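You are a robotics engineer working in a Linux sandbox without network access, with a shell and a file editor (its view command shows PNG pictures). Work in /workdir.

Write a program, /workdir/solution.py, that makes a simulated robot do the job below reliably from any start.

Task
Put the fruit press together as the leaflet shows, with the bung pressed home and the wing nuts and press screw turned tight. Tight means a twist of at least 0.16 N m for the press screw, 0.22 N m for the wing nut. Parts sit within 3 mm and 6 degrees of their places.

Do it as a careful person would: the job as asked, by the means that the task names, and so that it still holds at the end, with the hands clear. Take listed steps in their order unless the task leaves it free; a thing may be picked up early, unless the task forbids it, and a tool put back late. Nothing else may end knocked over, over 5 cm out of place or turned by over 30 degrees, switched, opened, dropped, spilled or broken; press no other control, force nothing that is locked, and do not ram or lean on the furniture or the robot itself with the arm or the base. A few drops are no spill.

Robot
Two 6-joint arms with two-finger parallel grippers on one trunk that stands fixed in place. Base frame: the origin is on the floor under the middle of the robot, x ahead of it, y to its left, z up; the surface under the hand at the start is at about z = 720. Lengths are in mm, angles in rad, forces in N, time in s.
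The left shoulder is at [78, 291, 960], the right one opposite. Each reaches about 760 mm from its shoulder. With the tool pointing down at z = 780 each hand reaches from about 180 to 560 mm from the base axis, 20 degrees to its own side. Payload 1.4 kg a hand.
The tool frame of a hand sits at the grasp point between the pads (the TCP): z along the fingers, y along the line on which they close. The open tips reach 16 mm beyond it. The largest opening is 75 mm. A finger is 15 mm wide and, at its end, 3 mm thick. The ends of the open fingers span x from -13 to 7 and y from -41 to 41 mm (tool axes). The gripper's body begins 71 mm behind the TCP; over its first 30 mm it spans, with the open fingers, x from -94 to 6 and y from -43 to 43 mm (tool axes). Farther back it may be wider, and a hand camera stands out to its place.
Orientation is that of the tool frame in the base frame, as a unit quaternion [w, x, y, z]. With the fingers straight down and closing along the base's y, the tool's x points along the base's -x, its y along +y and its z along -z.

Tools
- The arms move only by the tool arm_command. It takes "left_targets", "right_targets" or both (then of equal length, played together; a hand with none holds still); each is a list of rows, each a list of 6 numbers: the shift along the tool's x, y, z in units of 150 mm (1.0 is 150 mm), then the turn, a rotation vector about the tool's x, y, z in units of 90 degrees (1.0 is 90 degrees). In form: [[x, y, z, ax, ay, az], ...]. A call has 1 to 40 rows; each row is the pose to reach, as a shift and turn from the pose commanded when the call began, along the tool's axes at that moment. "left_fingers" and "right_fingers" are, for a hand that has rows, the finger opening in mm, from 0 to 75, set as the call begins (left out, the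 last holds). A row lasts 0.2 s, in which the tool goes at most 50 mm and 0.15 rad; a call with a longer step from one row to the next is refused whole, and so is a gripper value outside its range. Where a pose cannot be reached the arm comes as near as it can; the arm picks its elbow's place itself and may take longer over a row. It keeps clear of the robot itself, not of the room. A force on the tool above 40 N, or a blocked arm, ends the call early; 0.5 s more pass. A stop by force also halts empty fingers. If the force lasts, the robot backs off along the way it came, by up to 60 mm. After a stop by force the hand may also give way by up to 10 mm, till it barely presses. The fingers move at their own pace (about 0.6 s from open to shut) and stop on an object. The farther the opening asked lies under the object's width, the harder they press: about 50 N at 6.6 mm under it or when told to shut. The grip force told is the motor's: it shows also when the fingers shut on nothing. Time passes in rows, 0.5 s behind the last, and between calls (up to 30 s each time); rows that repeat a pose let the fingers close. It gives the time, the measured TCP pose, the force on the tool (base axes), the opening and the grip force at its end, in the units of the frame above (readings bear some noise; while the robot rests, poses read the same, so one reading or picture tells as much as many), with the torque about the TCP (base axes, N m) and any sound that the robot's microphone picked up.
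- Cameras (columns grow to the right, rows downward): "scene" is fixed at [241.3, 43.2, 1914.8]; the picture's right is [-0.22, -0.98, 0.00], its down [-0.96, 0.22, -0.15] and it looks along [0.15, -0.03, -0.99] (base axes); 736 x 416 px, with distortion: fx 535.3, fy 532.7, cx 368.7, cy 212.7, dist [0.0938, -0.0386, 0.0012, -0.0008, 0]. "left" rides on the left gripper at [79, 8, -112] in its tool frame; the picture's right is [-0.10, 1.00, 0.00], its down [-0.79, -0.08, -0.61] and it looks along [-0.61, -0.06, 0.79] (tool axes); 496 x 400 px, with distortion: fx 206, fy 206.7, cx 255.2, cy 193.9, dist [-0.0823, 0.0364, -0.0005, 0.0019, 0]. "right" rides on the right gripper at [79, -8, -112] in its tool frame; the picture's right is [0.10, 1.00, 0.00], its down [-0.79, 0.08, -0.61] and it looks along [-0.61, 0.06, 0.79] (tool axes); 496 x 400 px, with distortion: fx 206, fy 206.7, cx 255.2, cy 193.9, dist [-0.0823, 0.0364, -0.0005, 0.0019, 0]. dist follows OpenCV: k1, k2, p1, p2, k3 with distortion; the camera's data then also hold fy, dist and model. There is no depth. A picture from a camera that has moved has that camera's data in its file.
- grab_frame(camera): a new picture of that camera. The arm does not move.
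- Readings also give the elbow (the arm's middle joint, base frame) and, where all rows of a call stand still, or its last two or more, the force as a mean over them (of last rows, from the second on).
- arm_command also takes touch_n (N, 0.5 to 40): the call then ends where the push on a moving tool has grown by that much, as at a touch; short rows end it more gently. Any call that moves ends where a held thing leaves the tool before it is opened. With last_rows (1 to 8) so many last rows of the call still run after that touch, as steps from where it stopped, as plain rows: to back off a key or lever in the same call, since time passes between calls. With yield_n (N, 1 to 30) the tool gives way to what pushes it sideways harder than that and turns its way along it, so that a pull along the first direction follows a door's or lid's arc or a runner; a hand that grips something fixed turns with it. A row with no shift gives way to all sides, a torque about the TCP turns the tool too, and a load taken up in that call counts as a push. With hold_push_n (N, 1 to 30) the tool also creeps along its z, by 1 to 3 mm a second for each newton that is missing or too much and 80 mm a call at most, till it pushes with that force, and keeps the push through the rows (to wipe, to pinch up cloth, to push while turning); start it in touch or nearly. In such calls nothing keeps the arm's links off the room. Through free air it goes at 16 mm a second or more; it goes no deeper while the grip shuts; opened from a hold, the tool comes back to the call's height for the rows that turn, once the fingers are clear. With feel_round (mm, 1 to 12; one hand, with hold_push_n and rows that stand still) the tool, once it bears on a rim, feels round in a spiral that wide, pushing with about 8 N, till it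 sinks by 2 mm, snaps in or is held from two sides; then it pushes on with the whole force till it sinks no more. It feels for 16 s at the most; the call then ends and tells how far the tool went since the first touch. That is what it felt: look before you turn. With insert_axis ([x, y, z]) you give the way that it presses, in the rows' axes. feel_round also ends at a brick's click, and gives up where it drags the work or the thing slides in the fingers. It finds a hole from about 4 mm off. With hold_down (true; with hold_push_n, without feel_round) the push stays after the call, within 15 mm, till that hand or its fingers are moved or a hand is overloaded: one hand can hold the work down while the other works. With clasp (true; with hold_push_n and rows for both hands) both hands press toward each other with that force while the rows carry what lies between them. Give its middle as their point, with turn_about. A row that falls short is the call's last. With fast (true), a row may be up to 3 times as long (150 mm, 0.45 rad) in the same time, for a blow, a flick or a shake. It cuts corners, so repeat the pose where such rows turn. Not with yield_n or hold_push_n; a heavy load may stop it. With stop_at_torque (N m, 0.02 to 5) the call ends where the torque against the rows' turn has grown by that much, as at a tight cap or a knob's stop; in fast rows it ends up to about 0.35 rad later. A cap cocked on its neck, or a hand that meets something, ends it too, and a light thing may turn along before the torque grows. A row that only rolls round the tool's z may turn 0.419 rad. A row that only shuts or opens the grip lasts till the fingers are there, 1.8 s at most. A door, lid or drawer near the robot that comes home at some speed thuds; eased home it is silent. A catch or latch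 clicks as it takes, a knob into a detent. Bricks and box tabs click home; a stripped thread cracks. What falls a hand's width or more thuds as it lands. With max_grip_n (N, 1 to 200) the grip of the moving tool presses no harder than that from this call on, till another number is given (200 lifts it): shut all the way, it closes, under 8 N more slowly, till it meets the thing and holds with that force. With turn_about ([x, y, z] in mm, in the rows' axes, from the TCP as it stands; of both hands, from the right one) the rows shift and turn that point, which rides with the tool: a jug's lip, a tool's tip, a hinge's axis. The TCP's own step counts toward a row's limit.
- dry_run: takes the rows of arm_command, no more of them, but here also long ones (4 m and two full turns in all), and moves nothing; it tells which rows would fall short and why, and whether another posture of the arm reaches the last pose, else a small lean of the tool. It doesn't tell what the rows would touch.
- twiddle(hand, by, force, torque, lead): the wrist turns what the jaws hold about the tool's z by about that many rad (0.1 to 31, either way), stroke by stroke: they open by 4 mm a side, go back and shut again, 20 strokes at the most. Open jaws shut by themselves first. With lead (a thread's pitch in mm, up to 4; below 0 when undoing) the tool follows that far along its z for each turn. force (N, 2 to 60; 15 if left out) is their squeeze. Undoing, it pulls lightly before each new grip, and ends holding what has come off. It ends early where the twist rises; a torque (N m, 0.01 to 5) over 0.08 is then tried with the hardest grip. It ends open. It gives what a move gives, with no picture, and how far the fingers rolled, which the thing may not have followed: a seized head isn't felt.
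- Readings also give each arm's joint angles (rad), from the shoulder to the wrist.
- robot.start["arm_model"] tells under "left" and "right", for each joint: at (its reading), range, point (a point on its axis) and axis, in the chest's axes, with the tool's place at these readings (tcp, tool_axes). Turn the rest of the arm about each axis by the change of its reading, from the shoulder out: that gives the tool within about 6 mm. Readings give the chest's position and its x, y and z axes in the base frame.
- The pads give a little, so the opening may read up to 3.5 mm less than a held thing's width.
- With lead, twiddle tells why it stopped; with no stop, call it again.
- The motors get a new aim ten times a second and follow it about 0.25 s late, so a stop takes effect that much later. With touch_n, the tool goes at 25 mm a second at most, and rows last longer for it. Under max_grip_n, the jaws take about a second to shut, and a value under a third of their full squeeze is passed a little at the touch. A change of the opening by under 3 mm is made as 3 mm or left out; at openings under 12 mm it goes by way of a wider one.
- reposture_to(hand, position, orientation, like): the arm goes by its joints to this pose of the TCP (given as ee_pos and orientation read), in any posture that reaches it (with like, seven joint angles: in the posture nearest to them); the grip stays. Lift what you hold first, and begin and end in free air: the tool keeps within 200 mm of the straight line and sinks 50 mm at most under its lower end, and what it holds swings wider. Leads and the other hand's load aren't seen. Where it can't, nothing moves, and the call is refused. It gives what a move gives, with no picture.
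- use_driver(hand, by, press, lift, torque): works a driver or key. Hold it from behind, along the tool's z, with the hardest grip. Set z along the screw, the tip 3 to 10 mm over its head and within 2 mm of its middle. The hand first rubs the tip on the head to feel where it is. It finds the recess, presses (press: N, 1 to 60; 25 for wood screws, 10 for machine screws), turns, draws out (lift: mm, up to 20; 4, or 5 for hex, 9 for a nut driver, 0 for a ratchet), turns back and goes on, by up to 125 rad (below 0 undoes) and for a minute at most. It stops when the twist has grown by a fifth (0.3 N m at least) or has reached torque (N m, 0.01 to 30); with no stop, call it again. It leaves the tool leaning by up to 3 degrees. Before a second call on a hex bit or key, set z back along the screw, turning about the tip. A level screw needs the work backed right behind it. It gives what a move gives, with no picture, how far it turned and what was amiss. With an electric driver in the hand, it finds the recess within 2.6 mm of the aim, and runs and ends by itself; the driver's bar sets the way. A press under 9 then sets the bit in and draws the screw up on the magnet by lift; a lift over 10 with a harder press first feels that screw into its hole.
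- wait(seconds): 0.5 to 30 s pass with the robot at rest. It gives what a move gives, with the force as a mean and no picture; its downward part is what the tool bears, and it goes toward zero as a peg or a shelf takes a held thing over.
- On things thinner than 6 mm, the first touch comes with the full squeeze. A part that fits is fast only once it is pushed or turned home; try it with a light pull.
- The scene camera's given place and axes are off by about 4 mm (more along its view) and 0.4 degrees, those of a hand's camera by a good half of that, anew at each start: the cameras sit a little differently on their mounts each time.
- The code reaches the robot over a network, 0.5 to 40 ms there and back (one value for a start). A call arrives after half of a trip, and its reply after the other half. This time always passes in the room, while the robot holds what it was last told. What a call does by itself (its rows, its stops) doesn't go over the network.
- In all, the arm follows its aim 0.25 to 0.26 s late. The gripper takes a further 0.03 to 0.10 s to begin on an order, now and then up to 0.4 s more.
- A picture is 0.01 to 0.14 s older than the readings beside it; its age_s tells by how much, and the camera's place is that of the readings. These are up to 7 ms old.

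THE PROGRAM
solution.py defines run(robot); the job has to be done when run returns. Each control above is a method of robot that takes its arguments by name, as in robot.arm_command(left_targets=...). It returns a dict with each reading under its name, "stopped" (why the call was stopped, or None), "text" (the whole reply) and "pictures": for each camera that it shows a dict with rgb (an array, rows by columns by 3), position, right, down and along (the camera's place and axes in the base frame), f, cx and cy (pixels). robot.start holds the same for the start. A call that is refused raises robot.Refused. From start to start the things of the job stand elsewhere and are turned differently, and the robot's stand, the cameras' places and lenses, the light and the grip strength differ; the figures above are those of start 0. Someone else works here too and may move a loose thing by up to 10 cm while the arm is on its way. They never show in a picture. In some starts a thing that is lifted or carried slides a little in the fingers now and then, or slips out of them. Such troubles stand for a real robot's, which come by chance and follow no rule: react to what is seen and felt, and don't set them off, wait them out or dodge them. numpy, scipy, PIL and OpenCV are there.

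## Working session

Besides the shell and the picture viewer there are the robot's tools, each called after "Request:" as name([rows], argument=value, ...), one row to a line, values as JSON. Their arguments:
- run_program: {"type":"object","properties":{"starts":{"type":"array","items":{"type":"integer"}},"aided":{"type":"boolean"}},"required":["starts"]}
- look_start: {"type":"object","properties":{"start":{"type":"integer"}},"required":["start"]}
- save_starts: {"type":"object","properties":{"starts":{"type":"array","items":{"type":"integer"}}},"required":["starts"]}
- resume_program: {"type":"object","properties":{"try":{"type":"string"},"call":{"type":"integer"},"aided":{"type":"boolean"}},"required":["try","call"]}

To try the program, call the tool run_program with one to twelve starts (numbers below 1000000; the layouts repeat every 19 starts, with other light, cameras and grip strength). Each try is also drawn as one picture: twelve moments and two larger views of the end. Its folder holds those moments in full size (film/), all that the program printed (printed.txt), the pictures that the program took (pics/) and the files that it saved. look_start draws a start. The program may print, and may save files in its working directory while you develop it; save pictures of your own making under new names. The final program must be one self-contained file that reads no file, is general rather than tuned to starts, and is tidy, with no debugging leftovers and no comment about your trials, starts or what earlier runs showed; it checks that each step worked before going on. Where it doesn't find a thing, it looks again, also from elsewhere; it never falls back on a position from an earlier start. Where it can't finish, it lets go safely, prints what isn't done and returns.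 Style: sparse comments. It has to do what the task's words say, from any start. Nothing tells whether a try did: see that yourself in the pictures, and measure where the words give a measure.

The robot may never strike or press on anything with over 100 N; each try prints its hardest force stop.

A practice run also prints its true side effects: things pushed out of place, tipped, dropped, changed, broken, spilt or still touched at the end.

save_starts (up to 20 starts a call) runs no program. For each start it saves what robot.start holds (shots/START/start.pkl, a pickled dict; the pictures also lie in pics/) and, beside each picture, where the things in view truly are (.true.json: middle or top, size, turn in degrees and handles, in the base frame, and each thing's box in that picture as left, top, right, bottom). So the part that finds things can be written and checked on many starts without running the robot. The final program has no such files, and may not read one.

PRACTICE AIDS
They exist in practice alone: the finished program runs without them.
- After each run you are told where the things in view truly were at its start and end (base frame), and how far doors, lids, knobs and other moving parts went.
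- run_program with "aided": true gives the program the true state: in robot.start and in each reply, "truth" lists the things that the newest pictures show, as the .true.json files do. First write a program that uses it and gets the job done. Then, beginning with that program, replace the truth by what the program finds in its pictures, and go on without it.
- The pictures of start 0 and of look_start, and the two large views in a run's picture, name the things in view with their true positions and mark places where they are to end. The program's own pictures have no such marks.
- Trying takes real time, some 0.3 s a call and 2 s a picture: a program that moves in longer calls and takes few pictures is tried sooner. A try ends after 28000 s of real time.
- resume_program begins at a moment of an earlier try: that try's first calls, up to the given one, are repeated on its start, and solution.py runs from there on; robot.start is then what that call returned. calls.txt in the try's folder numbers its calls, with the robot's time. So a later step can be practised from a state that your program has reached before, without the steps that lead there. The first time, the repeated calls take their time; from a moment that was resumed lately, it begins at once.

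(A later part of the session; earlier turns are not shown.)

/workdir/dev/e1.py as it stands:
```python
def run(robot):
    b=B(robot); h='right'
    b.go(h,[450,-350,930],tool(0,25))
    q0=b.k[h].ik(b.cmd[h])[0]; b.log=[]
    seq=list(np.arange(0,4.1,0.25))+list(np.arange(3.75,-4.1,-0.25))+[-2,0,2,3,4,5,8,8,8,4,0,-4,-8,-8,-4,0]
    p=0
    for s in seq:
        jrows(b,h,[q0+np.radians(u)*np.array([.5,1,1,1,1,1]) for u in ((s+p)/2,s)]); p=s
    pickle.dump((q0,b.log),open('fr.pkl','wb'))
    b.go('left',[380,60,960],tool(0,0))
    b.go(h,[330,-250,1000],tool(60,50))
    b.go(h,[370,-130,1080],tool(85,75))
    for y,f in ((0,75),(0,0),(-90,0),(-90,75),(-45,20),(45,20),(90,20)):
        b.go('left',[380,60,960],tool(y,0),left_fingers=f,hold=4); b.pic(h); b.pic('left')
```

```bash
cd /workdir; cat src/i_turn.py src/j_steps.py
```

```text
# ---------------------------------------------------------------- turning

BITE, TIGHT, TIGHT_PUSH = 0.1, 0.3, 9.0
CRANK, BAR = 33.0, 92.4


def clockwise(point, deg, pitch=0.0):
    """The motion of a right-hand thread that stands upright at the point."""
    return pose(rz(-deg), point - np.multiply.outer(deg, UP) * pitch / 360) @ pose(p=-point)


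class Turner(Carrier):
    def captive(self, arm):
        """Whether the foot of the held thing is kept from going to and fro."""
        here, places = arm.pose, []
        for way in (5, -5):
            arm.follow([arm.solve(here @ shift(y=way))], free=False, rest=2)
            places.append(carry(arm.pose, arm.foot))
        dbg("  play", places[0] - places[1])
        return np.linalg.norm(places[0] - places[1]) < 4.5

    def enter(self, arm, stop, goal):
        """Sets the held thing into a narrow seat, feeling for it in a spiral with the lightest touch."""
        share = np.linspace(0, 1, 36)
        for radius in (2.0, 3.0, 4.0, 3.0, 5.0):
            mouth = shift(z=stop.entry) @ goal
            arm.line(shift(z=-3) @ mouth, 4, free=False)
            dbg("  down", arm.miss(mouth, arm.foot))
            if arm.miss(mouth, arm.foot)[2] < 4:
                centre = np.clip(0.5 * arm.miss(mouth, arm.foot), -2, 2) * [1, 1, 0]
                spiral = rz(1260 * share) @ [radius, 0, 0] * np.sqrt(share)[:, None] - np.outer(3 + 2 * share, UP)
                arm.follow(arm.solve(pose(p=centre + spiral) @ mouth), free=False)
                dbg("  felt", arm.miss(mouth, arm.foot))
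            self.wiggle(arm, shift(z=-min(stop.entry, 10)) @ mouth, 1.5, 2.0)
            dbg("  pushed", arm.miss(mouth, arm.foot))
            *aside, depth = arm.miss(mouth, arm.foot)
            if min(stop.entry / 4, 4) < depth and np.linalg.norm(aside) < 7 and (depth > 7 or self.captive(arm)):
                arm.line(goal, 6, free=False)
                self.wiggle(arm, goal, 1.0, 3.0)
                dbg("  home", arm.miss(mouth, arm.foot))
                return goal
            arm.line(shift(z=HOVER) @ mouth, 6, free=False)
            goal = self.sight(arm, stop)
            arm.settle(shift(z=stop.entry + HOVER) @ goal, 0.7, arm.foot)
        raise Failed(f"the {arm.cargo.part.name} doesn't go in")

    def press(self, arm, goal):
        """Presses the held thing down, harder and harder. Tells whether it snapped in."""
        arm.heard, force = [], 2.0
        while force < 41 and arm.force[2] < 32 and arm.miss(goal, arm.foot)[2] < 7 and not arm.heard:
            force += 3
            arm.follow([arm.solve(goal)] * 2, (arm.foot, -force * UP), False)
            dbg("  press", force, arm.miss(goal, arm.foot), arm.force)
        arm.follow([arm.solve(goal)] * 5, (arm.foot, np.outer([-1.1, -1.1, -0.7, -0.4, -0.1], force * UP)), False)
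        return bool(arm.heard)

    def gauge(self, arm, thing, sure=False):
        """Finds how a part stands on its thread; unless sure of its turn, it tries all turns."""
        room, view, first, results = self.room, self.look(arm, self.base), thing.pose, []
        for yaw in range(0, 180, 15):
            thing.put(first @ pose(rz(yaw)), thing.holder)
            spins, heights = grid(span(6, 3), span(thing.part.pitch + 1, 0.8)).T
            room.choose([view], thing, thing.pose @ pose(rz(spins), np.outer(heights, UP)), 1.0)
            room.adjust([view], {thing: spread(z=1.5, az=3)}, reaches=(2, 1.5))
            results.append((room.agreement([view], thing)[0], thing.local))
            if sure and results[0][0] > 0.5:
                break
        fit, thing.local = max(results, key=lambda result: result[0])
        dbg("  gauge", thing, fit, room.tint([view], thing), len(results))
        dbg_view(room, view)
        if fit < 0.25:
            thing.lose()
            raise Failed(f"the {thing.part.name} is not on its thread")

    def stroke_room(self, arm, tools, thing):
        """How far clockwise the arm can turn these tool poses about the thing."""
        paths = clockwise(thing.pose[:3, 3], np.arange(0, 181, 7.5)) @ tools[:, None]
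        free = arm.margin(arm.solve(np.array([paths, shift(z=15) @ paths]), exact=False)).min(0) > 0.1
        if free.any():
            hand = arm.hand_balls(60)
            hand = hand[hand[:, 2] < -10]
            balls = np.dstack([carry(paths[free], hand[:, :3]), np.tile(hand[:, 3], (free.sum(), 1))])
            free[free] = self.room.clearance(balls, self.planner.obstacles(thing), 5) > 3
        return np.cumprod(free, 1)[:, 1:].sum(1) * 7.5

    def purchase(self, thing, twists):
        """Which of these holds on a part on its thread gives the longest stroke: arm, grasp and width."""
        options, tilts = [], np.arange(5, 51, 5.0)
        for arm, (frame, width), flip in itertools.product(self.arms, twists, (0, 180)):
            grasps = frame @ pose(pointing(flip, tilts)) @ pose(p=-TIP)
            angles = self.stroke_room(arm, thing.pose @ grasps, thing)
            far = np.linalg.norm(arm.pose[:3, 3] - thing.middle) > 150
            options += [(min(angle, 150 if len(twists) > 1 else 35) - abs(tilt - 15) / 2 - 20 * far, arm, grasp, width)
                        for angle, tilt, grasp in zip(angles, tilts, grasps) if angle > 10]
        if not options:
            return self.purchase(thing, thing.part.twists) if len(twists) == 1 else None
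        return max(options, key=lambda option: option[0])[1:]

    def stroke(self, arm, thing, step, push, running, most):
        """Turns the gripped part step by step, till the twist has grown by most. Tells the twists felt."""
        first, axis, gap, angle, twists = arm.pose, thing.pose[:3, 3], arm.gap, 0.0, [running]
        reach = max(self.stroke_room(arm, first[None], thing)[0], 15)
        while angle < reach and twists[-1] < running + most:
            end = min(angle + (step if twists[-1] < running + BITE else 5), reach)
            path = clockwise(axis, np.linspace(angle, end, int((end - angle) / 7.6) + 2)[1:], thing.part.pitch) @ first
            arm.follow(arm.solve(path), (TIP, -push * UP), False)
            dbg("  twist", end, arm.torque[2], np.degrees(displacement(arm.pose, path[-1])[5]), arm.gap)
            if abs(arm.gap - gap) > 0.8:
                break
            angle = end
            twists.append(arm.torque[2])
        turned = -heading(arm.pose[:3, :3] @ first[:3, :3].T @ [1, 0, 0]) % 360
        thing.put(clockwise(axis, turned if turned < 270 else 0, thing.part.pitch) @ thing.pose, thing.holder)
        return twists[1:], twists[-1] < running + BITE and angle == reach

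    def wind(self, nut, seat):
        """Turns a nut down to the seat's height, by the tips and by the hub in turn, then tight by the tips."""
        history, smooth, left = [], True, nut.pose[2, 3] - seat
        for _ in range(60):
            hold = self.purchase(nut, nut.part.twists[:2 if smooth or left > 2.5 else 1])
            if hold is None:
                raise Failed("the wing nut is out of reach")
            arm, grasp, width = hold
            above, by_tips = shift(z=12) @ nut.pose @ grasp, width == nut.part.twists[0][1]
            dbg("STROKE", arm, tilt_of(above), width)
            back = wrap(heading(above[:3, 1]) - heading(arm.pose[:3, 1]) - 90) + 90
            path = arm.solve(clockwise(nut.middle, back * np.linspace(0.9, 0, 10)) @ above)
            if np.linalg.norm(arm.miss(above)) < 40 and arm.margin(path).min() > 0.04 and np.abs(path[0] - arm.q).max() < 0.8:
                arm.sweep(path, fingers=62)
            else:
                self.travel(arm, arm.solve(shift(z=8) @ above), 62)
            self.gauge(arm, nut, smooth)
            if np.linalg.norm(displacement(above, nut.pose @ grasp)[3:]) > 0.15:
                continue
            left, running = nut.pose[2, 3] - seat, np.median(history) if len(history) > 2 else 0.15
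            arm.line(nut.pose @ grasp, 8, free=False)
            arm.settle(nut.pose @ grasp, 1.5, TIP, 2, free=False)
            arm.relax(0, max_grip_n=200)
            dbg("  gap", arm.gap, arm.miss(nut.pose @ grasp, TIP))
            twists, step = [], 180 if left > 3 else 30 if left > 1.5 else 12 if smooth else 6
            if abs(arm.gap + 1.1 - width) < 1.3:
                twists, smooth = self.stroke(arm, nut, step, 3.0 * (left > 6), running, 1.5 * TIGHT if by_tips else BITE)
                arm.relax()
            arm.fingers(62)
            if by_tips and left < 2 and max(twists, default=0) > running + TIGHT:
                return arm.line(shift(z=15) @ arm.pose, 8, free=False)
            history += twists if smooth else []
        raise Failed("the wing nut doesn't get tight")

    def crank_attitude(self, centre):
        """The arm and the turn of its hand with which the closed fingertips go round the centre best."""
        ring = centre + np.vstack([at_height(ngon(CRANK + 10, 6), z) for z in (-10, 10)])
        yaw, tilt = grid(np.arange(-90, 91, 10), np.arange(15, 66, 5)).T
        options = []
        for arm in self.arms:
            stack = arm.solve(pose(pointing(yaw, tilt)[:, None], ring) @ pose(p=-TIP), exact=False)
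            margin = arm.margin(stack).min(1)
            cost = tilt / 10 + 15 * np.maximum(0.35 - margin, 0) ** 2 + 0.5 * np.abs(stack[:, 0, 4] - np.pi / 2)
            options += [(cost[k], arm, pointing(yaw[k], tilt[k])) for k in np.flatnonzero(margin > 0.08)]
        if not options:
            raise Failed("the screw is out of reach")
        return min(options, key=lambda option: option[0])[1:]

    def crank(self, screw, seat):
        """Turns the screw down to the seat's height and tight, with the closed fingertips on its bar."""
        def tip_at(angle, height):
            return pose(R, centre + rz(angle) @ [CRANK, 0, 0] + np.multiply.outer(height + BAR - 7, UP)) @ pose(p=-TIP)

        force, arm = 1.0, None
        for _ in range(16):
            other, R = self.crank_attitude(carry(screw.pose, BAR * UP))
            centre = (screw.pose[:3, 3] + 6 * R[:, 2]) * [1, 1, 0]
            near = heading(-R[:, 2])
            above = pose(p=-20 * unit(R[:, 2] * [1, 1, 0]) + 28 * UP) @ tip_at(near, screw.pose[2, 3])
            if other is arm:
                arm.line(above, 20)
            else:
                arm = other
                self.travel(arm, arm.solve(above), 0)
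            self.gauge(arm, screw)
            angle, height = near + wrap(heading(screw.pose[:3, 0]) + 90 - near, 180), screw.pose[2, 3]
            if force >= TIGHT_PUSH and height < seat + 2.5:
                return
            dbg("CRANK", arm, tilt_of(pose(R)), angle, height - seat)
            arm.line(tip_at(angle, height + 28), 20)
            arm.line(tip_at(angle, height), 10)
            force, sink, stop = 1.0, 0.0, max(height - 12, seat + 2) if height > seat + 4 else height - 4
            while height > stop and force < TIGHT_PUSH:
                step = 180 if height > seat + 3 and force < 4 else 20
                angles = angle - np.linspace(0, step, step // 20 + 1)[1:]
                heights = height - (angle - angles) * screw.part.pitch / 360
                path, pushes = tip_at(angles, heights), force * rz(angles) @ [0, -1, 0]
                arm.follow(arm.solve(shift(z=sink) @ path), (TIP, pushes), False)
                lag = wrap(heading(carry(arm.pose, TIP) - centre) - angles[-1])
                give = arm.chain.jacobian(arm.q, carry(arm.pose, TIP))[:3].T @ rz(angles[-1]) @ [0, -1, 0]
                force = max(force + 0.7 * np.radians(lag) * CRANK / (1e-3 * give ** 2 @ (1 / STIFFNESS)), 0.5)
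                sink = np.clip(sink + 0.5 * arm.miss(path[-1], TIP)[2], -8, 4)
                dbg("  crank", wrap(angles[-1]), heights[-1] - seat, "lag", lag, "force", force, arm.miss(path[-1], TIP), np.linalg.norm((carry(arm.pose, TIP) - screw.pose[:3, 3])[:2]), arm.force)
                angle, height = angles[-1] + lag, heights[-1] + lag * screw.part.pitch / 360
            arm.relax()
            arm.line(tip_at(angle + 15, height + 28), 10, free=False)
            screw.put(shift(z=height - screw.pose[2, 3]) @ screw.pose, screw.holder)
        raise Failed("the press screw doesn't get tight")


# ---------------------------------------------------------------- the leaflet's steps

STAGES = ["bung", "strainer disc", "basket cage", "staves", "press ram", "cross beam", "wing nuts", "press screw"]


def upright_hand(arm, tools):
    return np.maximum(np.degrees(np.arccos(np.clip(-tools[:, 2, 2], -1, 1))) - 45, 0) / 15


class Job(Turner):
    def fit_bung(self):
        self.need(self.bung)
        goals = [Stop(pose(rz(yaw), (DRAIN, 0, FLOOR - 7.2)), self.base, 7.2) for yaw in (0, 120, 240)]
        arm, stop, goal = self.bring(self.bung, goals, self.planner.lay_downs(self.bung))
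        snapped = self.press(arm, self.enter(arm, stop, goal))
        self.release(arm, stop, snapped)
        if not snapped:
            raise Failed("the bung doesn't snap home")

    def fit_strainer(self):
        self.place(self.strainer, [Stop(pose(rz(yaw), (0, 0, FLOOR)), self.base, 18) for yaw in (0, 120, 240)])

    def fit_cage(self):
        self.place(self.cage, [Stop(pose(rz(yaw), (0, 0, FLOOR)), self.base, 20) for yaw in (90, -90)])

    def slot_order(self):
        """The slots that take a stave by its narrow sides come first, while there is room beside them."""
        way = unit((self.cage.middle - self.right.chain.shoulder)[:2])
        along = [(self.cage.pose @ slot)[:2, 0] @ way for slot in SLOTS]
        return [SLOTS[k] for k in np.argsort([-abs(a) - 0.01 * a for a in along])]

    def pick_end(self, stave, plan):
        """Takes that end of a fallen stave for its top which gives the better plan."""
        ends, costs = [stave.pose, stave.pose @ pose(ry(180), 98 * UP)], []
        for stave.local in ends:
            costs.append((plan() or [NO_WAY])[0])
        stave.local = ends[np.argmin(costs)]

    def fit_stave(self, slot):
        seat = self.cage.pose @ slot
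        goals = [Stop(shift(z=drop) @ slot @ pose(rz(yaw)), self.cage, 72 - drop, seat @ pose(rz(yaw)), cost, 6)
                 for drop, cost in ((0, 0), (8, 0.3), (18, 1.5)) for yaw in (0, 180)]
        staves = [stave for stave in self.staves if stave.found]
        loose = [stave for stave in staves if stave.holder is not self.cage or np.linalg.norm((stave.pose - seat)[:2, 3]) < 10]
        if not loose:
            self.need(next(stave for stave in self.staves if not stave.found))
        pockets = [Stop(pocket, self.rack, 25) for pocket in POCKETS
                   if all(np.linalg.norm((self.rack.pose @ pocket - stave.pose)[:3, 3]) > 15 for stave in loose)]
        for stave in sorted(loose, key=lambda stave: (stave.holder is None, stave.holder is not self.cage)):
            if stave.holder is not self.rack:
                middles = pockets + (self.planner.set_downs(stave) if slant(stave.resting) > 45 else [])
                if stave.holder is None:
                    self.pick_end(stave, lambda: self.planner.plan(stave, goals, middles, upright_hand))
                return self.place(stave, goals, middles, upright_hand)
        dbg("SLOT", heading(seat[:3, 0]))
        dbg_quiet(True)
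        for middles in ([], pockets):
            plans = [self.planner.plan(stave, goals, middles, upright_hand) for stave in loose]
            costs = [plan[0] if plan else NO_WAY for plan in plans]
            if min(costs) < 4.6:
                break
        dbg_quiet(False)
        far = [np.linalg.norm(stave.middle - self.right.chain.shoulder) for stave in loose]
        self.place(loose[np.argmin(costs - 0.004 * np.array(far))], goals, pockets, upright_hand)

    def fit_ram(self):
        """Lowers the ram into the basket. It has play there, and is shifted till it stands in the middle."""
        ram, goals = self.ram, [Stop(pose(rz(yaw), (0, 0, FLOOR + 20)), self.base, 78) for yaw in (0, 120, 240)]
        self.need(ram)
        if ram.holder is self.base:
            plan = self.planner.plan(ram, goals)
            if plan is None:
                raise Failed("no way to take the press ram")
            _, arm, grasp, width, stop = plan
            self.grip(arm, ram, grasp, width)
        else:
            arm, stop, goal = self.bring(ram, goals)
            self.lower(arm, shift(z=7) @ goal, stop.entry - 7)
        goal = self.sight(arm, stop)
        for tries_left in range(4, -1, -1):
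            arm.settle(shift(z=4) @ goal, 0.6, arm.foot)
            arm.line(goal, 4, free=False)
            arm.settle(goal, 0.7, arm.foot, 2, free=False)
            arm.relax(arm.held_gap + 12)
            arm.cargo, error = None, (ram.pose - stop.where)[:3, 3] * [1, 1, 0]
            ram.put(pose(p=error) @ stop.where)
            view = self.look(arm, self.base)
            self.room.choose([view], ram, pose(p=grid(span(4, 1), span(4, 1), [0])) @ stop.where, 1.0)
            self.room.adjust([view], {ram: spread(2, 2, 0.3)})
            ram.put(ram.pose, self.base)
            dbg("  ram at", error, (ram.pose - stop.where)[:3, 3], *self.room.agreement([view], ram))
            dbg_view(self.room, view)
            if np.linalg.norm((ram.pose - stop.where)[:2, 3]) < (1.3 if tries_left > 1 else 2) or not tries_left:
                break
            arm.relax(0)
            ram.put(ram.pose, arm)
            arm.cargo, goal = ram, stop.where @ inv(ram.local)
        arm.line(shift(z=35) @ arm.pose, 8, free=False)
        self.check(self.look(arm, self.base), ram, stop.entry)
        arm.line(shift(z=55) @ arm.pose, 20, free=False)
        if np.linalg.norm((ram.pose - stop.where)[:2, 3]) > 2.5:
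            raise Failed("the press ram is off centre")

    def stand_nut(self, nut):
        """Stands a nut on its foot in the open. Let go at a slant, it tips onto its foot."""
        self.need(nut)
        if slant(nut.resting) > 10:
            goals = [Stop(place @ pose(rx(lean), 8.4 * np.sin(np.radians(abs(lean))) * UP), lands=place, cost=(lean / 40) ** 2, spare=12)
                     for place in self.planner.free_places(nut, np.eye(4)) for lean in (0, -20, 20, -30, 30)]
            self.place(nut, goals, self.planner.lay_downs(nut))

    def fit_beam(self):
        self.place(self.beam, [Stop(pose(rz(yaw), (0, 0, SHOULDER)), self.base, STUD_TOP - SHOULDER, peek=(-45, 0, 0))
                               for yaw in (90, -90)])

    def fit_nut(self, side):
        """Winds a nut onto the stud on this side; the two nuts are alike."""
        def order(nut):
            if not nut.found:
                return 2, 0
            if nut.holder is self.base:
                return (-2 if side * nut.local[1, 3] > 0 else 3), 0
            return -(nut.holder in self.arms), np.linalg.norm(nut.middle - goals[0].where[:3, 3])

        goals = [Stop(pose(rz(yaw), (0, side * POST, STUD_TOP - 11)), self.base, 11) for yaw in range(0, 360, 15)]
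        nut = min(self.nuts, key=order)
        self.need(nut)
        if nut.holder is not self.base:
            self.stand_nut(nut)
            arm, stop, goal = self.bring(nut, goals, self.planner.set_downs(nut), upright_hand)
            self.enter(arm, stop, goal)
            self.release(arm, stop)
        self.wind(nut, TABLE + BEAM_TOP)

    def fit_screw(self):
        if self.screw.holder is not self.base:
            goals = [Stop(pose(rz(yaw), (0, 0, SHOULDER - 10.5)), self.base, 36.5) for yaw in range(0, 360, 15)]
            arm, stop, goal = self.bring(self.screw, goals, (), upright_hand)
            self.enter(arm, stop, goal)
            self.release(arm, stop)
        self.crank(self.screw, TABLE + FLOOR + 108)

    def steps(self):
        """What is to be done, in the leaflet's order: the stage, a step and its details."""
        yield "bung", self.fit_bung
        yield "strainer disc", self.fit_strainer
        yield "basket cage", self.fit_cage
        for slot in self.slot_order():
            yield "staves", self.fit_stave, slot
        yield "press ram", self.fit_ram
        for nut in self.nuts:
            yield "cross beam", self.stand_nut, nut
        yield "cross beam", self.fit_beam
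        for side in (1, -1):
            yield "wing nuts", self.fit_nut, side
        yield "press screw", self.fit_screw

    def clear_off(self):
        """Puts back whatever is still held, and takes the hands away."""
        for _ in range(3):
            try:
                self.withdraw()
                for arm in self.arms:
                    if arm.cargo:
                        self.put_down(arm, arm.cargo.taken_from)
                    self.park(arm)
                return
            except Failed as why:
                print(f"While clearing off, {why}.")


def run(robot):
    job, stage = Job(robot), STAGES[0]
    try:
        job.survey()
        dbg_save(job, "survey")
        for stage, *step in job.steps():
            job.attempt(*step)
            dbg_save(job, stage)
        print("The press is put together.")
    except Failed as why:
        print(f"Stopped, as {why}. Not done: {', '.join(STAGES[STAGES.index(stage):])}.")
    job.clear_off()
```

```bash
cd /workdir; cat dev/snaps.py dev/t51.py dev/debug.py; cat dev/brief.sh dev/part.sh; cat exp/e1.py
```

```text
# snaps.py RUN START : pickles (view, state) for every dbg_view of a run -> tmp/vRUN_START.pkl
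from lib import *
run,st=sys.argv[1:3]; until=int(sys.argv[3]) if len(sys.argv)>3 else 1e9
out=[]
def hook(G,room,v):
    th=room.things; ref=lambda x: None if x is None else x.side if isinstance(x,G['Arm']) else th.index(x)
    out.append(dict(n=DEV['n'],side=v.mount.side,view={k:a for k,a in vars(v).items() if k not in('mount','maps','root','rgb')},rgb=v.rgb.astype(np.float16),
        things=[(t.local,ref(t.holder)) for t in th],arms=[{k:(ref(a_) if k=='cargo' else a_) for k,a_ in vars(a).items() if k not in('robot','chain')} for a in room.arms]))
    out[-1]=pickle.loads(pickle.dumps(out[-1]))
replay(run,st,until,hook); pickle.dump(out,open(f'/workdir/tmp/v{run}_{st}.pkl','wb'))
from lib import *
# crops of overlays round the nearest nut/bung: RUN START name n...
run,st,name=int(sys.argv[1]),int(sys.argv[2]),sys.argv[3]; ns=list(map(int,sys.argv[4:])); ims=[]
for n,h,v in snaps(run,st):
    if n in ns:
        c=[t for t in h.room.things if t.part.name==name and (t.found or t.last_seen is not None)]
        P=min([t.middle if t.found else t.last_seen for t in c],key=lambda p:np.linalg.norm(p-v.eye))
        half=int(45/v.pixel_size(P)); sc=max(1,round(150/half))
        ims.append(cv2.resize(overlay(h.room,v,sc,P,half,n),(300,300)))
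    if n>max(ns): break
sheet(ims,6)


import pickle, time, os, sys
np.set_printoptions(precision=2, suppress=True, linewidth=200)
DEV = dict(n=0, calls=0, t=0.0, live=True)
def fmt(a):
    if isinstance(a, (float, np.floating)): return "%.2f" % a
    if isinstance(a, np.ndarray) and a.shape == (4, 4): return "[%.1f %.1f %.1f yaw %.1f slant %.1f]" % (*a[:3, 3], heading(a[:3, 0]), slant(a))
    if isinstance(a, np.ndarray): return str(a).replace("\n", "")
    if isinstance(a, Thing): return a.part.name + (fmt(a.pose) if a.found else "[?]")
    if isinstance(a, Arm): return a.side
    if isinstance(a, Hands): return " ".join(fmt(t) for t in a.room.things if t.part.name != "stave") + "".join("\n  %s %s" % (m.side, fmt(m.errors * np.repeat([1, 57.3, 1, 57.3], [3, 8, 3, 3]))) for m in a.arms)
    return str(a)
def dbg_quiet(on): DEV['quiet'] = on
def dbg(*a):
    if DEV.get('quiet'): return
    print("%d/%d %.0f" % (DEV["calls"], DEV["n"], DEV["t"]), *map(fmt, a), flush=True, file=DEV.get("log") or sys.stdout)
def overlay(room, v, sc=2, at=None, half=40, text="", things=None, balls=False):
    im = cv2.resize(v.rgb[:, :, ::-1].clip(0, 255).astype(np.uint8), None, fx=sc, fy=sc, interpolation=cv2.INTER_CUBIC)
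    P = room.outline(v, room.known() if things is None else things)[0]
    for p in (v.project(P) + .5) * sc - .5: cv2.circle(im, tuple(np.round(p * 8).astype(int)), 6 if sc < 3 else 8, (0, 255, 0), -1, cv2.LINE_AA, 3)
    if balls:
        for b in v.balls:
            if b[2] > 20: cv2.circle(im, tuple(((v.project(carry(v.pose, b[:3])) + .5) * sc).astype(int)), int(b[3] / b[2] * v.focal[0] * sc), (255, 200, 0), 1)
    if at is not None: im = cv2.getRectSubPix(im, (2 * half * sc, 2 * half * sc), tuple((v.project(np.array(at, float)) + .5) * sc))
    if v.mount.side != "scene": im = im[::-1, ::-1]
    im = np.ascontiguousarray(im); cv2.putText(im, str(text), (3, 18), 0, .6, (0, 255, 255), 1); return im
def dbg_view(room, v, text=""):
    cv2.imwrite(DEV.get("dir", ".") + "/o%03d.jpg" % getattr(v, "n", DEV["n"]), overlay(room, v, 3, text="%d %s" % (getattr(v, "n", DEV["n"]), text)), [1, 88])
class Tap:
    """Records every call and reply, for replay."""
    def __init__(s, robot):
        s.robot, s.start, s.Refused = robot, robot.start, robot.Refused
        DEV["log"] = open("log.txt", "w")
        s.f = open("tape.pkl", "wb"); pickle.dump(robot.start, s.f)
    def __getattr__(s, name):
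        def call(**k):
            r = getattr(s.robot, name)(**k)
            DEV["calls"] += 1; DEV["n"] += name == "grab_frame"; DEV["t"] = r.get("time", DEV["t"])
            keep = dict(r) if name == "grab_frame" else {a: b for a, b in r.items() if a != "pictures"}
            pickle.dump((name, k, keep), s.f); s.f.flush()
            if r.get("stopped") or any("reach" in a for a in r): dbg("STOPPED", r.get("stopped"), [b for a, b in r.items() if "reach" in a])
            snd = [(a, b) for a, b in r.items() if "sound" in a or "heard" in a]
            if snd: dbg("SOUND", snd)
            return r
        return call
def tilt_of(M): return "(hd %.0f tilt %.0f)" % (heading(np.cross(M[:3, 1], UP)), np.degrees(np.arctan2(M[2, 0], -M[2, 2]) * -1))
def save_state(h, name):
    th = h.room.things; ref = lambda x: None if x is None else x.side if isinstance(x, Arm) else th.index(x)
    pickle.dump(dict(things=[(t.local, ref(t.holder)) for t in th], scene=(h.scene.errors, h.scene.doubt), tone=h.scene.tone, dev={k: DEV[k] for k in ("n", "calls", "t")},
        arms=[{k: (ref(v) if k == "cargo" else v) for k, v in vars(a).items() if k not in ("robot", "chain", "other")} for a in h.arms],
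        extra={k: v for k, v in vars(h).items() if k in ("spots",)}), open(name, "wb"))
def load_state(h, name):
    S = pickle.load(open(name, "rb")); th = h.room.things
    ref = lambda x: None if x is None else getattr(h, x) if isinstance(x, str) else th[x]
    for t, (l, o) in zip(th, S["things"]): t.local, t.holder = l, ref(o)
    h.scene.errors, h.scene.doubt = S["scene"]; h.scene.tone = S.get("tone", np.float32([4.8,4.6,4.4])); DEV.update(S["dev"]); vars(h).update(S["extra"])
    for a, d in zip(h.arms, S["arms"]): vars(a).update(d); a.cargo = ref(a.cargo); a.tone = np.float32([4.8,4.6,4.4]) if a.tone is None else a.tone
def dbg_weigh(a, path, travelled, free):
    if a.cargo and free and travelled[1:4].all():
        u = a.strain(path, carry(a.cargo.local, a.cargo.part.middle), UP)[-1]; s = (path[-1] - a.q + a.sag) * travelled
        dbg("  weigh", a.cargo.part.name, a.cargo.part.weight + u @ s / (u @ u), "short", np.degrees(path[-1] - a.q), "sag", np.degrees(a.sag))
def resume(robot, origin, state=None):
    """origin: folder of the try that began at the start; state: pickle path."""
    t = Tap(robot)
    if "arm_model" not in t.start or "pictures" not in t.start or len(t.start["pictures"]) < 3:
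        t.start = pickle.load(open('/workdir/runs/%s/tape.pkl' % origin, 'rb'))
        t.f.seek(0); t.f.truncate(); pickle.dump(t.start, t.f)
    h = Job(t); load_state(h, '/workdir/runs/' + state); return h
def dbg_save(h, name):
    if name == 'survey': DEV['k'] = 0; return save_state(h, 'survey.pkl')
    dbg('SAVE', DEV['k'], name); save_state(h, 's%d.pkl' % DEV['k']); DEV['k'] += 1
def carry_on(h, k0, skip=()):
    """Runs the steps after s<k0>.pkl."""
    DEV['k'] = k0 + 1
    try:
        for k, (name, *step) in enumerate(h.steps()):
            if k > k0:
                if name not in skip: h.attempt(*step)
                dbg_save(h, name)
        print('done')
    except Failed as e: print(e)
    h.clear_off()
#!/bin/bash
# brief.sh RUN START [from to]
awk -v a=${3:-0} -v b=${4:-99999} '$2>=a && $2<=b' /workdir/runs/$(printf %03d $1)_start$2/log.txt | grep 'plan\|FAILED\|SAVE\|STOPPED\|SOUND\|MAKE\|FIND ' | sed 's/carries/c/; s/tilts//; s/width.*//; s/stopped in row//' | cut -c1-110
#!/bin/bash
awk -v a=${3:-0} -v b=${4:-99999} '$2>=a && $2<=b' /workdir/runs/$(printf %03d $1)_start$2/log.txt | grep -v 'weigh\|alike\|camera' | sed 's/  */ /g' | cut -c1-${W:-130}

run0 = run
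def run(robot): run0(Tap(robot))
```

```bash
cd /workdir; cat dev/lib.py; ls tmp | head -50; dev/brief.sh 48 0 | cut -c1-200 | tail -150
```

```text
import sys,glob,pickle,os,time
os.environ['OMP_NUM_THREADS']=os.environ['OPENBLAS_NUM_THREADS']='1'
for f in sorted(glob.glob('/workdir/src/*.py'))+['/workdir/dev/debug.py']: exec(compile(open(f).read(),f,'exec'))
DEV['dir']='/workdir/tmp'
def sheet(ims,cols,name='a'):
    h=max(i.shape[0] for i in ims); w=max(i.shape[1] for i in ims)
    ims=[np.pad(i,((0,h-i.shape[0]),(0,w-i.shape[1]),(0,0))) for i in ims]
    while len(ims)%cols: ims.append(ims[0]*0)
    cv2.imwrite(f'/workdir/tmp/{name}.png',np.vstack([np.hstack(ims[i:i+cols]) for i in range(0,len(ims),cols)]))
class End(BaseException): pass
def folder(run,start='*'): return glob.glob(f'/workdir/runs/{int(run):03d}_start{start}')[0]
class Replay:
    class Refused(Exception): pass
    def __init__(s,run,start='*',until=1e9):
        s.f=open(folder(run,start)+'/tape.pkl','rb'); s.start=pickle.load(s.f); s.until=until; DEV.update(n=0,calls=0,t=0.)
    def __getattr__(s,name):
        def call(**k):
            if DEV['calls']>=s.until: raise End('until')
            try: n,_,r=pickle.load(s.f)
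            except EOFError: raise End('tape out')
            if n!=name: raise End(f'diverged at {DEV["calls"]}: {name} for {n}')
            DEV['calls']+=1; DEV['n']+=name=='grab_frame'; DEV['t']=r.get('time',DEV['t']); return r
        return call
def tape(run,start='*'):
    f=open(folder(run,start)+'/tape.pkl','rb'); out=[('start',{},pickle.load(f))]
    while True:
        try: out.append(pickle.load(f))
        except EOFError: return out
def plot(curves,w=260,h=260,dots=True,title=''):
    im=np.full((h,w,3),255,np.uint8); A=np.vstack([np.c_[x,y] for x,y in curves]); lo,hi=A.min(0),A.max(0); hi=hi+1e-6
    f=lambda x,y: np.int32((np.c_[x,y]-lo)/(hi-lo)*[w-20,-(h-34)]+[10,h-16])
    if lo[1]<0<hi[1]: cv2.polylines(im,[f([lo[0],hi[0]],[0,0])],False,(200,200,200))
    for (x,y),c in zip(curves,itertools.cycle([(200,0,0),(0,0,220),(0,150,0),(0,150,200),(150,0,150),(0,0,0)])):
        if dots!='only': cv2.polylines(im,[f(x,y)],False,c,1,cv2.LINE_AA)
        if dots:
            for p in f(x,y): cv2.circle(im,tuple(p),1,c,-1)
    cv2.putText(im,'%s y %.2f..%.2f'%(title,lo[1],hi[1]),(2,12),0,.4,(0,0,0)); cv2.putText(im,'x %.2f..%.2f'%(lo[0],hi[0]),(2,h-3),0,.4,(0,0,0)); return im
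import io,contextlib,types
def replay(run,st,until=1e9,hook=None):
    """Runs the run's own solution.py on its tape; returns its module namespace with ['H']."""
    G={}; exec(compile(open(folder(run,st)+'/solution.py').read(),'sol','exec'),G)
    R=Replay(run,st,until); G['DEV']=DEV; DEV['log']=io.StringIO(); G['Tap']=lambda r:r; G['save_state']=lambda h,*a:G.update(H=h)
    G['dbg_view']=lambda room,v,text='': hook and hook(G,room,v)
    try: G['run'](R)
    except (End,Exception) as e: print("replay end:",e)
    DEV['log']=None; return G
def job(run,st,name=None):
    h=Job(Replay(run,st))
    if name: load_state(h,name if '/' in name else folder(run,st)+'/'+name+'.pkl')
    return h
def snaps(run,st):
    """Yields (n, job, view) with the state as it was at each dbg_view."""
    f=f'/workdir/tmp/v{run}_{st}.pkl'
    if not os.path.exists(f): os.system(f'cd /workdir/dev; python3 snaps.py {run} {st} >/dev/null')
    h=job(run,st); th=h.room.things; ref=lambda x: None if x is None else getattr(h,x) if isinstance(x,str) else th[x]
    for s in pickle.load(open(f,'rb')):
        for t,(l,o) in zip(th,s['things']): t.local,t.holder=l,ref(o)
        for a,d in zip(h.arms,s['arms']): vars(a).update(d); a.cargo=ref(a.cargo)
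        v=View.__new__(View); vars(v).update(s['view']); v.mount=getattr(h,s['side']); v.maps={}; v.rgb=s['rgb'].astype(np.float32); v.root=np.sqrt(v.rgb+10); v.n=s['n']
        yield s['n'],h,v
RUNS={s:r for r,ss in ((22,(0,1,3,4,5,6)),(23,(7,8,9,10,11,13)),(24,(14,15,16,17,18)),(21,(2,12))) for s in ss}
def assemble(h):
    b=h.base; h.strainer.put(b.pose@shift(z=FLOOR),b); h.cage.put(b.pose@pose(rz(90),(0,0,FLOOR)),b)
    for s,slot in zip(h.staves,SLOTS): s.put(h.cage.pose@slot,h.cage)
    h.ram.put(b.pose@shift(z=FLOOR+20),b); h.beam.put(b.pose@pose(rz(90),(0,0,SHOULDER)),b); h.bung.put(b.pose@shift(DRAIN,0,FLOOR-7.2),b)
def topview(h,x=(250,780),y=(-480,330),sc=.55,text='',extra=()):
    im=np.full((int((x[1]-x[0])*sc),int((y[1]-y[0])*sc),3),235,np.uint8)
    f=lambda P: np.int32(np.c_[(y[1]-P[:,1])*sc,(x[1]-P[:,0])*sc]*8)
    col=dict(steel=(170,170,170),cream=(255,60,60),brown=(60,90,130),wood=(90,170,220),red=(40,40,200),brass=(0,160,0),black=(0,0,0))
    S=[(carry(t.pose,s),t) for t in h.room.known() for s in t.part.solids]
    for P,t in sorted(S,key=lambda a:a[0][:,2].max()+1000*(a[1].part.size<30)):
        c=col[t.part.colour] if t is not h.leaflet else (200,220,220)
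        if t is h.base and P[:,2].max()<TABLE+18: c=(120,120,200)
        if t is h.base and P[:,2].max()>TABLE+36: c=(70,70,70)
        if t is h.base and 18<P[:,2].max()-TABLE<27: cv2.polylines(im,[cv2.convexHull(f(P))],True,c,1,cv2.LINE_AA,3); continue
        cv2.fillConvexPoly(im,cv2.convexHull(f(P)),c,cv2.LINE_AA,3)
    for P,c in extra: cv2.polylines(im,[f(np.array(P))],False,c,1,cv2.LINE_AA,3)
    cv2.putText(im,str(text),(3,16),0,.6,(0,0,0),2); return im
E.npy
R.npy
a.png
b.png
cams44_10.pkl
cams44_11.pkl
cams44_15.pkl
cams44_3.pkl
cams45_0.pkl
cams45_4.pkl
cams45_8.pkl
cams45_9.pkl
cams46_12.pkl
cams46_13.pkl
cams46_14.pkl
cams46_5.pkl
cams46_8.pkl
e.py
edit1.py
edit2.py
edit3.py
edit4.py
meas.pkl
mont0.png
mont1.png
mont2.png
mont3.png
o012.jpg
o013.jpg
o014.jpg
o015.jpg
o016.jpg
o017.jpg
o018.jpg
o019.jpg
o020.jpg
o021.jpg
o022.jpg
o023.jpg
o024.jpg
o025.jpg
o076.jpg
o1.txt
o2.txt
p5a.txt
p5b.txt
p6a.txt
p6b.txt
s2.pkl
s21_12_481.pkl
25/11 39 plan bung 6.55 c 2 left  (hd -64 tilt 40) (hd -30 tilt 40) 
44/14 94 plan bung 3.49 c 1 left  (hd 150 tilt -25) (hd -0 tilt 65) 
76/18 155 SOUND [('heard', 'snap')]
81/18 163 SAVE 0 bung
81/18 163 plan strainer disc 2.75 c 1 left  (hd -10 tilt 10) (hd -15 tilt 10) 
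104/23 198 SAVE 1 strainer disc
104/23 198 plan basket cage 2.00 c 1 left  (hd -40 tilt 35) (hd 45 tilt 35) 
130/28 237 SAVE 2 basket cage
130/28 237 plan stave 2.77 c 1 left  (hd -0 tilt 45) (hd 45 tilt 45) 
155/33 276 SAVE 3 staves
155/33 276 plan stave 2.76 c 1 right  (hd -0 tilt 40) (hd 45 tilt 40) 
181/38 320 SAVE 4 staves
181/38 320 plan stave 5.37 c 1 left  (hd -0 tilt 55) (hd 15 tilt 55) 
206/43 367 SAVE 5 staves
206/43 367 plan stave 3.97 c 1 right  (hd -0 tilt 40) (hd 15 tilt 40) 
233/48 416 SAVE 6 staves
233/48 416 plan stave 4.89 c 1 left  (hd -90 tilt 65) (hd -15 tilt 65) 
267/54 477 SAVE 7 staves
267/54 477 plan stave 3.16 c 1 right  (hd 89 tilt 45) (hd -15 tilt 45) 
289/59 515 SAVE 8 staves
289/59 515 plan stave 4.07 c 1 right  (hd 90 tilt 55) (hd 75 tilt 55) 
314/64 553 SAVE 9 staves
314/64 553 plan stave 3.41 c 1 right  (hd 90 tilt 35) (hd 75 tilt 35) 
343/70 593 SAVE 10 staves
343/70 593 plan stave 4.40 c 1 right  (hd 90 tilt 50) (hd 15 tilt 50) 
367/75 632 SAVE 11 staves
367/75 632 plan stave 5.57 c 2 right  (hd -0 tilt 20) (hd -0 tilt 20) 
390/80 669 plan stave 3.57 c 1 right  (hd 90 tilt 40) (hd 15 tilt 40) 
416/85 710 SAVE 12 staves
416/85 710 plan stave 5.87 c 2 right  (hd 0 tilt 30) (hd 0 tilt 30) 
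442/90 746 plan stave 3.48 c 1 right  (hd 90 tilt 40) (hd 45 tilt 40) 
468/95 784 SAVE 13 staves
468/95 784 plan stave 5.07 c 2 right  (hd 0 tilt 30) (hd 0 tilt 30) 
488/100 813 plan stave 3.07 c 1 right  (hd 90 tilt 40) (hd 45 tilt 40) 
516/106 855 SAVE 14 staves
516/106 855 plan press ram 2.00 c 1 left  (hd -56 tilt 20) (hd -60 tilt 20) 
576/116 930 SAVE 15 press ram
576/116 930 plan wing nut 6.47 c 2 left  (hd 1 tilt 45) (hd 60 tilt 45) 
587/118 947 STOPPED  10 (left hand): the held thing left the tool; the commanded pose is now the measured one 
587/118 947 SOUND [('heard', 'thud')]
591/118 950 FAILED the arm was stopped
596/120 962 FIND wing nut[450.3 -12.0 728.4 yaw 104.2 slant 89.5]
596/120 962 plan wing nut 5.51 c 1 left  (hd -75 tilt -0) (hd -75 tilt -0) 
612/122 992 FAILED the wing nut was missed
613/122 995 plan wing nut 4.53 c 1 right  (hd 15 tilt 50) (hd -30 tilt 50) 
627/124 1023 FAILED the wing nut was missed
628/124 1026 plan wing nut 3.85 c 1 right  (hd -75 tilt -10) (hd 60 tilt -10) 
630/125 1036 FAILED the wing nut is not where it was
633/127 1039 FIND wing nut[420.7 -23.9 728.4 yaw 154.4 slant 90.1]
633/127 1039 plan wing nut 2.20 c 1 right  (hd 142 tilt -0) (hd 142 tilt -0) 
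656/131 1081 FIND wing nut[339.9 -113.5 728.5 yaw 162.0 slant 90.3]
656/131 1081 plan wing nut 4.33 c 1 left  (hd -108 tilt 40) (hd 121 tilt -31) 
669/133 1104 FAILED the wing nut was missed
670/133 1106 plan wing nut 4.04 c 1 right  (hd 78 tilt -10) (hd 77 tilt 51) 
673/134 1116 FAILED the wing nut is not where it was
676/136 1119 FIND wing nut[330.2 -149.2 728.5 yaw -14.1 slant 90.0]
676/136 1119 plan wing nut 4.79 c 1 right  (hd 76 tilt 25) (hd 135 tilt -35) 
697/139 1150 SAVE 16 cross beam
697/139 1150 plan wing nut 3.92 c 1 right  (hd 90 tilt 35) (hd -0 tilt 35) 
719/143 1190 FIND wing nut[400.5 -326.3 728.5 yaw -2.2 slant 90.2]
719/143 1190 plan wing nut 3.72 c 1 right  (hd -92 tilt -20) (hd 76 tilt 51) 
738/146 1224 SAVE 17 cross beam
738/146 1224 plan cross beam 3.27 c 1 left  (hd -90 tilt -15) (hd 90 tilt -15) 
764/151 1266 SAVE 18 cross beam
764/151 1266 plan wing nut 2.36 c 1 left  (hd -45 tilt 20) (hd -45 tilt 20) 
766/152 1271 FAILED the wing nut lies otherwise
766/152 1271 plan wing nut 2.56 c 1 left  (hd -29 tilt 35) (hd -75 tilt 35) 
770/154 1276 FAILED the wing nut is not where it was
775/156 1289 FIND wing nut[346.0 -116.6 728.4 yaw 42.5 slant 90.0]
775/156 1289 plan wing nut 4.25 c 1 right  (hd 132 tilt 25) (hd -45 tilt -35) 
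793/159 1321 plan wing nut 2.21 c 1 left  (hd -45 tilt 15) (hd -45 tilt 15) 
796/160 1330 FAILED the wing nut is not where it was
799/162 1334 FIND wing nut[311.7 -7.1 728.3 yaw -143.2 slant 90.2]
799/162 1334 plan wing nut 3.57 c 1 left  (hd -53 tilt 35) (hd 90 tilt -35) 
818/165 1368 plan wing nut 2.21 c 1 left  (hd -90 tilt 20) (hd -75 tilt 20) 
820/166 1375 FAILED the wing nut is not where it was
823/168 1378 FIND wing nut[402.1 328.6 728.4 yaw -3.8 slant 89.9]
823/168 1378 plan wing nut 4.29 c 1 left  (hd 86 tilt 30) (hd -103 tilt -31) 
842/171 1414 plan wing nut 2.21 c 1 left  (hd 90 tilt 20) (hd -75 tilt 20) 
1014/190 1713 SAVE 19 wing nuts
1014/190 1713 plan wing nut 2.28 c 1 right  (hd 90 tilt 30) (hd 45 tilt 30) 
1255/221 2084 SAVE 20 wing nuts
1255/221 2084 plan press screw 2.27 c 1 right  (hd 90 tilt 45) (hd 45 tilt 45) 
1263/223 2096 STOPPED  6 (right hand): the held thing left the tool; the commanded pose is now the measured on
1267/223 2100 FAILED the arm was stopped
1268/224 2100 FIND press screw[?]
1269/225 2100 FIND press screw[?]
1270/226 2100 FIND press screw[?]
1272/227 2104 FIND press screw[?]
1274/228 2106 FIND press screw[?]
1276/229 2108 FIND press screw[?]
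1278/230 2111 FIND press screw[?]
1280/231 2114 FIND press screw[?]
1282/232 2117 FIND press screw[?]
1284/233 2119 FIND press screw[?]
1287/234 2127 FIND press screw[?]
1289/235 2130 FIND press screw[?]
1291/236 2133 FIND press screw[?]
1293/237 2136 FIND press screw[?]
1296/238 2143 FIND press screw[?]
1298/239 2147 FIND press screw[?]
1301/240 2154 FIND press screw[?]
1303/241 2157 FIND press screw[?]
1303/241 2157 FAILED the press screw was not found
1304/242 2157 FIND press screw[?]
1305/243 2157 FIND press screw[?]
1308/245 2161 FIND press screw[?]
1311/246 2168 FIND press screw[?]
1313/247 2170 FIND press screw[?]
1317/249 2176 FIND press screw[?]
1319/250 2179 FIND press screw[?]
1321/251 2181 FIND press screw[?]
1324/252 2188 FIND press screw[?]
1326/253 2191 FIND press screw[?]
1328/254 2193 FIND press screw[?]
1330/255 2196 FIND press screw[?]
1333/256 2204 FIND press screw[?]
1336/257 2211 FIND press screw[?]
1339/258 2218 FIND press screw[?]
1342/259 2224 FIND press screw[?]
1345/260 2230 FIND press screw[?]
1347/261 2236 FIND press screw[?]
1347/261 2236 FAILED the press screw was not found
1349/262 2237 FIND press screw[?]
1350/263 2237 FIND press screw[?]
1353/265 2241 FIND press screw[179.1 -147.9 719.9 yaw 90.1 slant 0.0]
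1353/265 2241 FAILED no way to take the press screw
1354/265 2243 FAILED no way to take the press screw
1354/265 2243 FAILED no way to take the press screw
1354/265 2243 FAILED no way to take the press screw
1354/265 2243 FAILED no way to take the press screw
1354/265 2243 FAILED no way to take the press screw
1354/265 2243 FAILED no way to take the press screw
```

```bash
cd /workdir; sed -i "s/k not in('robot','chain')/k not in('robot','chain','other')/" dev/snaps.py; rm -f tmp/v48_0.pkl; cd dev; time python3 snaps.py 48 0; python3 t51.py 48 0 "wing nut" 122 123 124 125 133 137 138 139 146 152 153 154 157 158 159 160 163 164 165 166 169 170 171
```

```text
Stopped, as no way to take the press screw. Not done: press screw.
real	2m39.574s
user	2m37.383s
sys	0m2.636s
```

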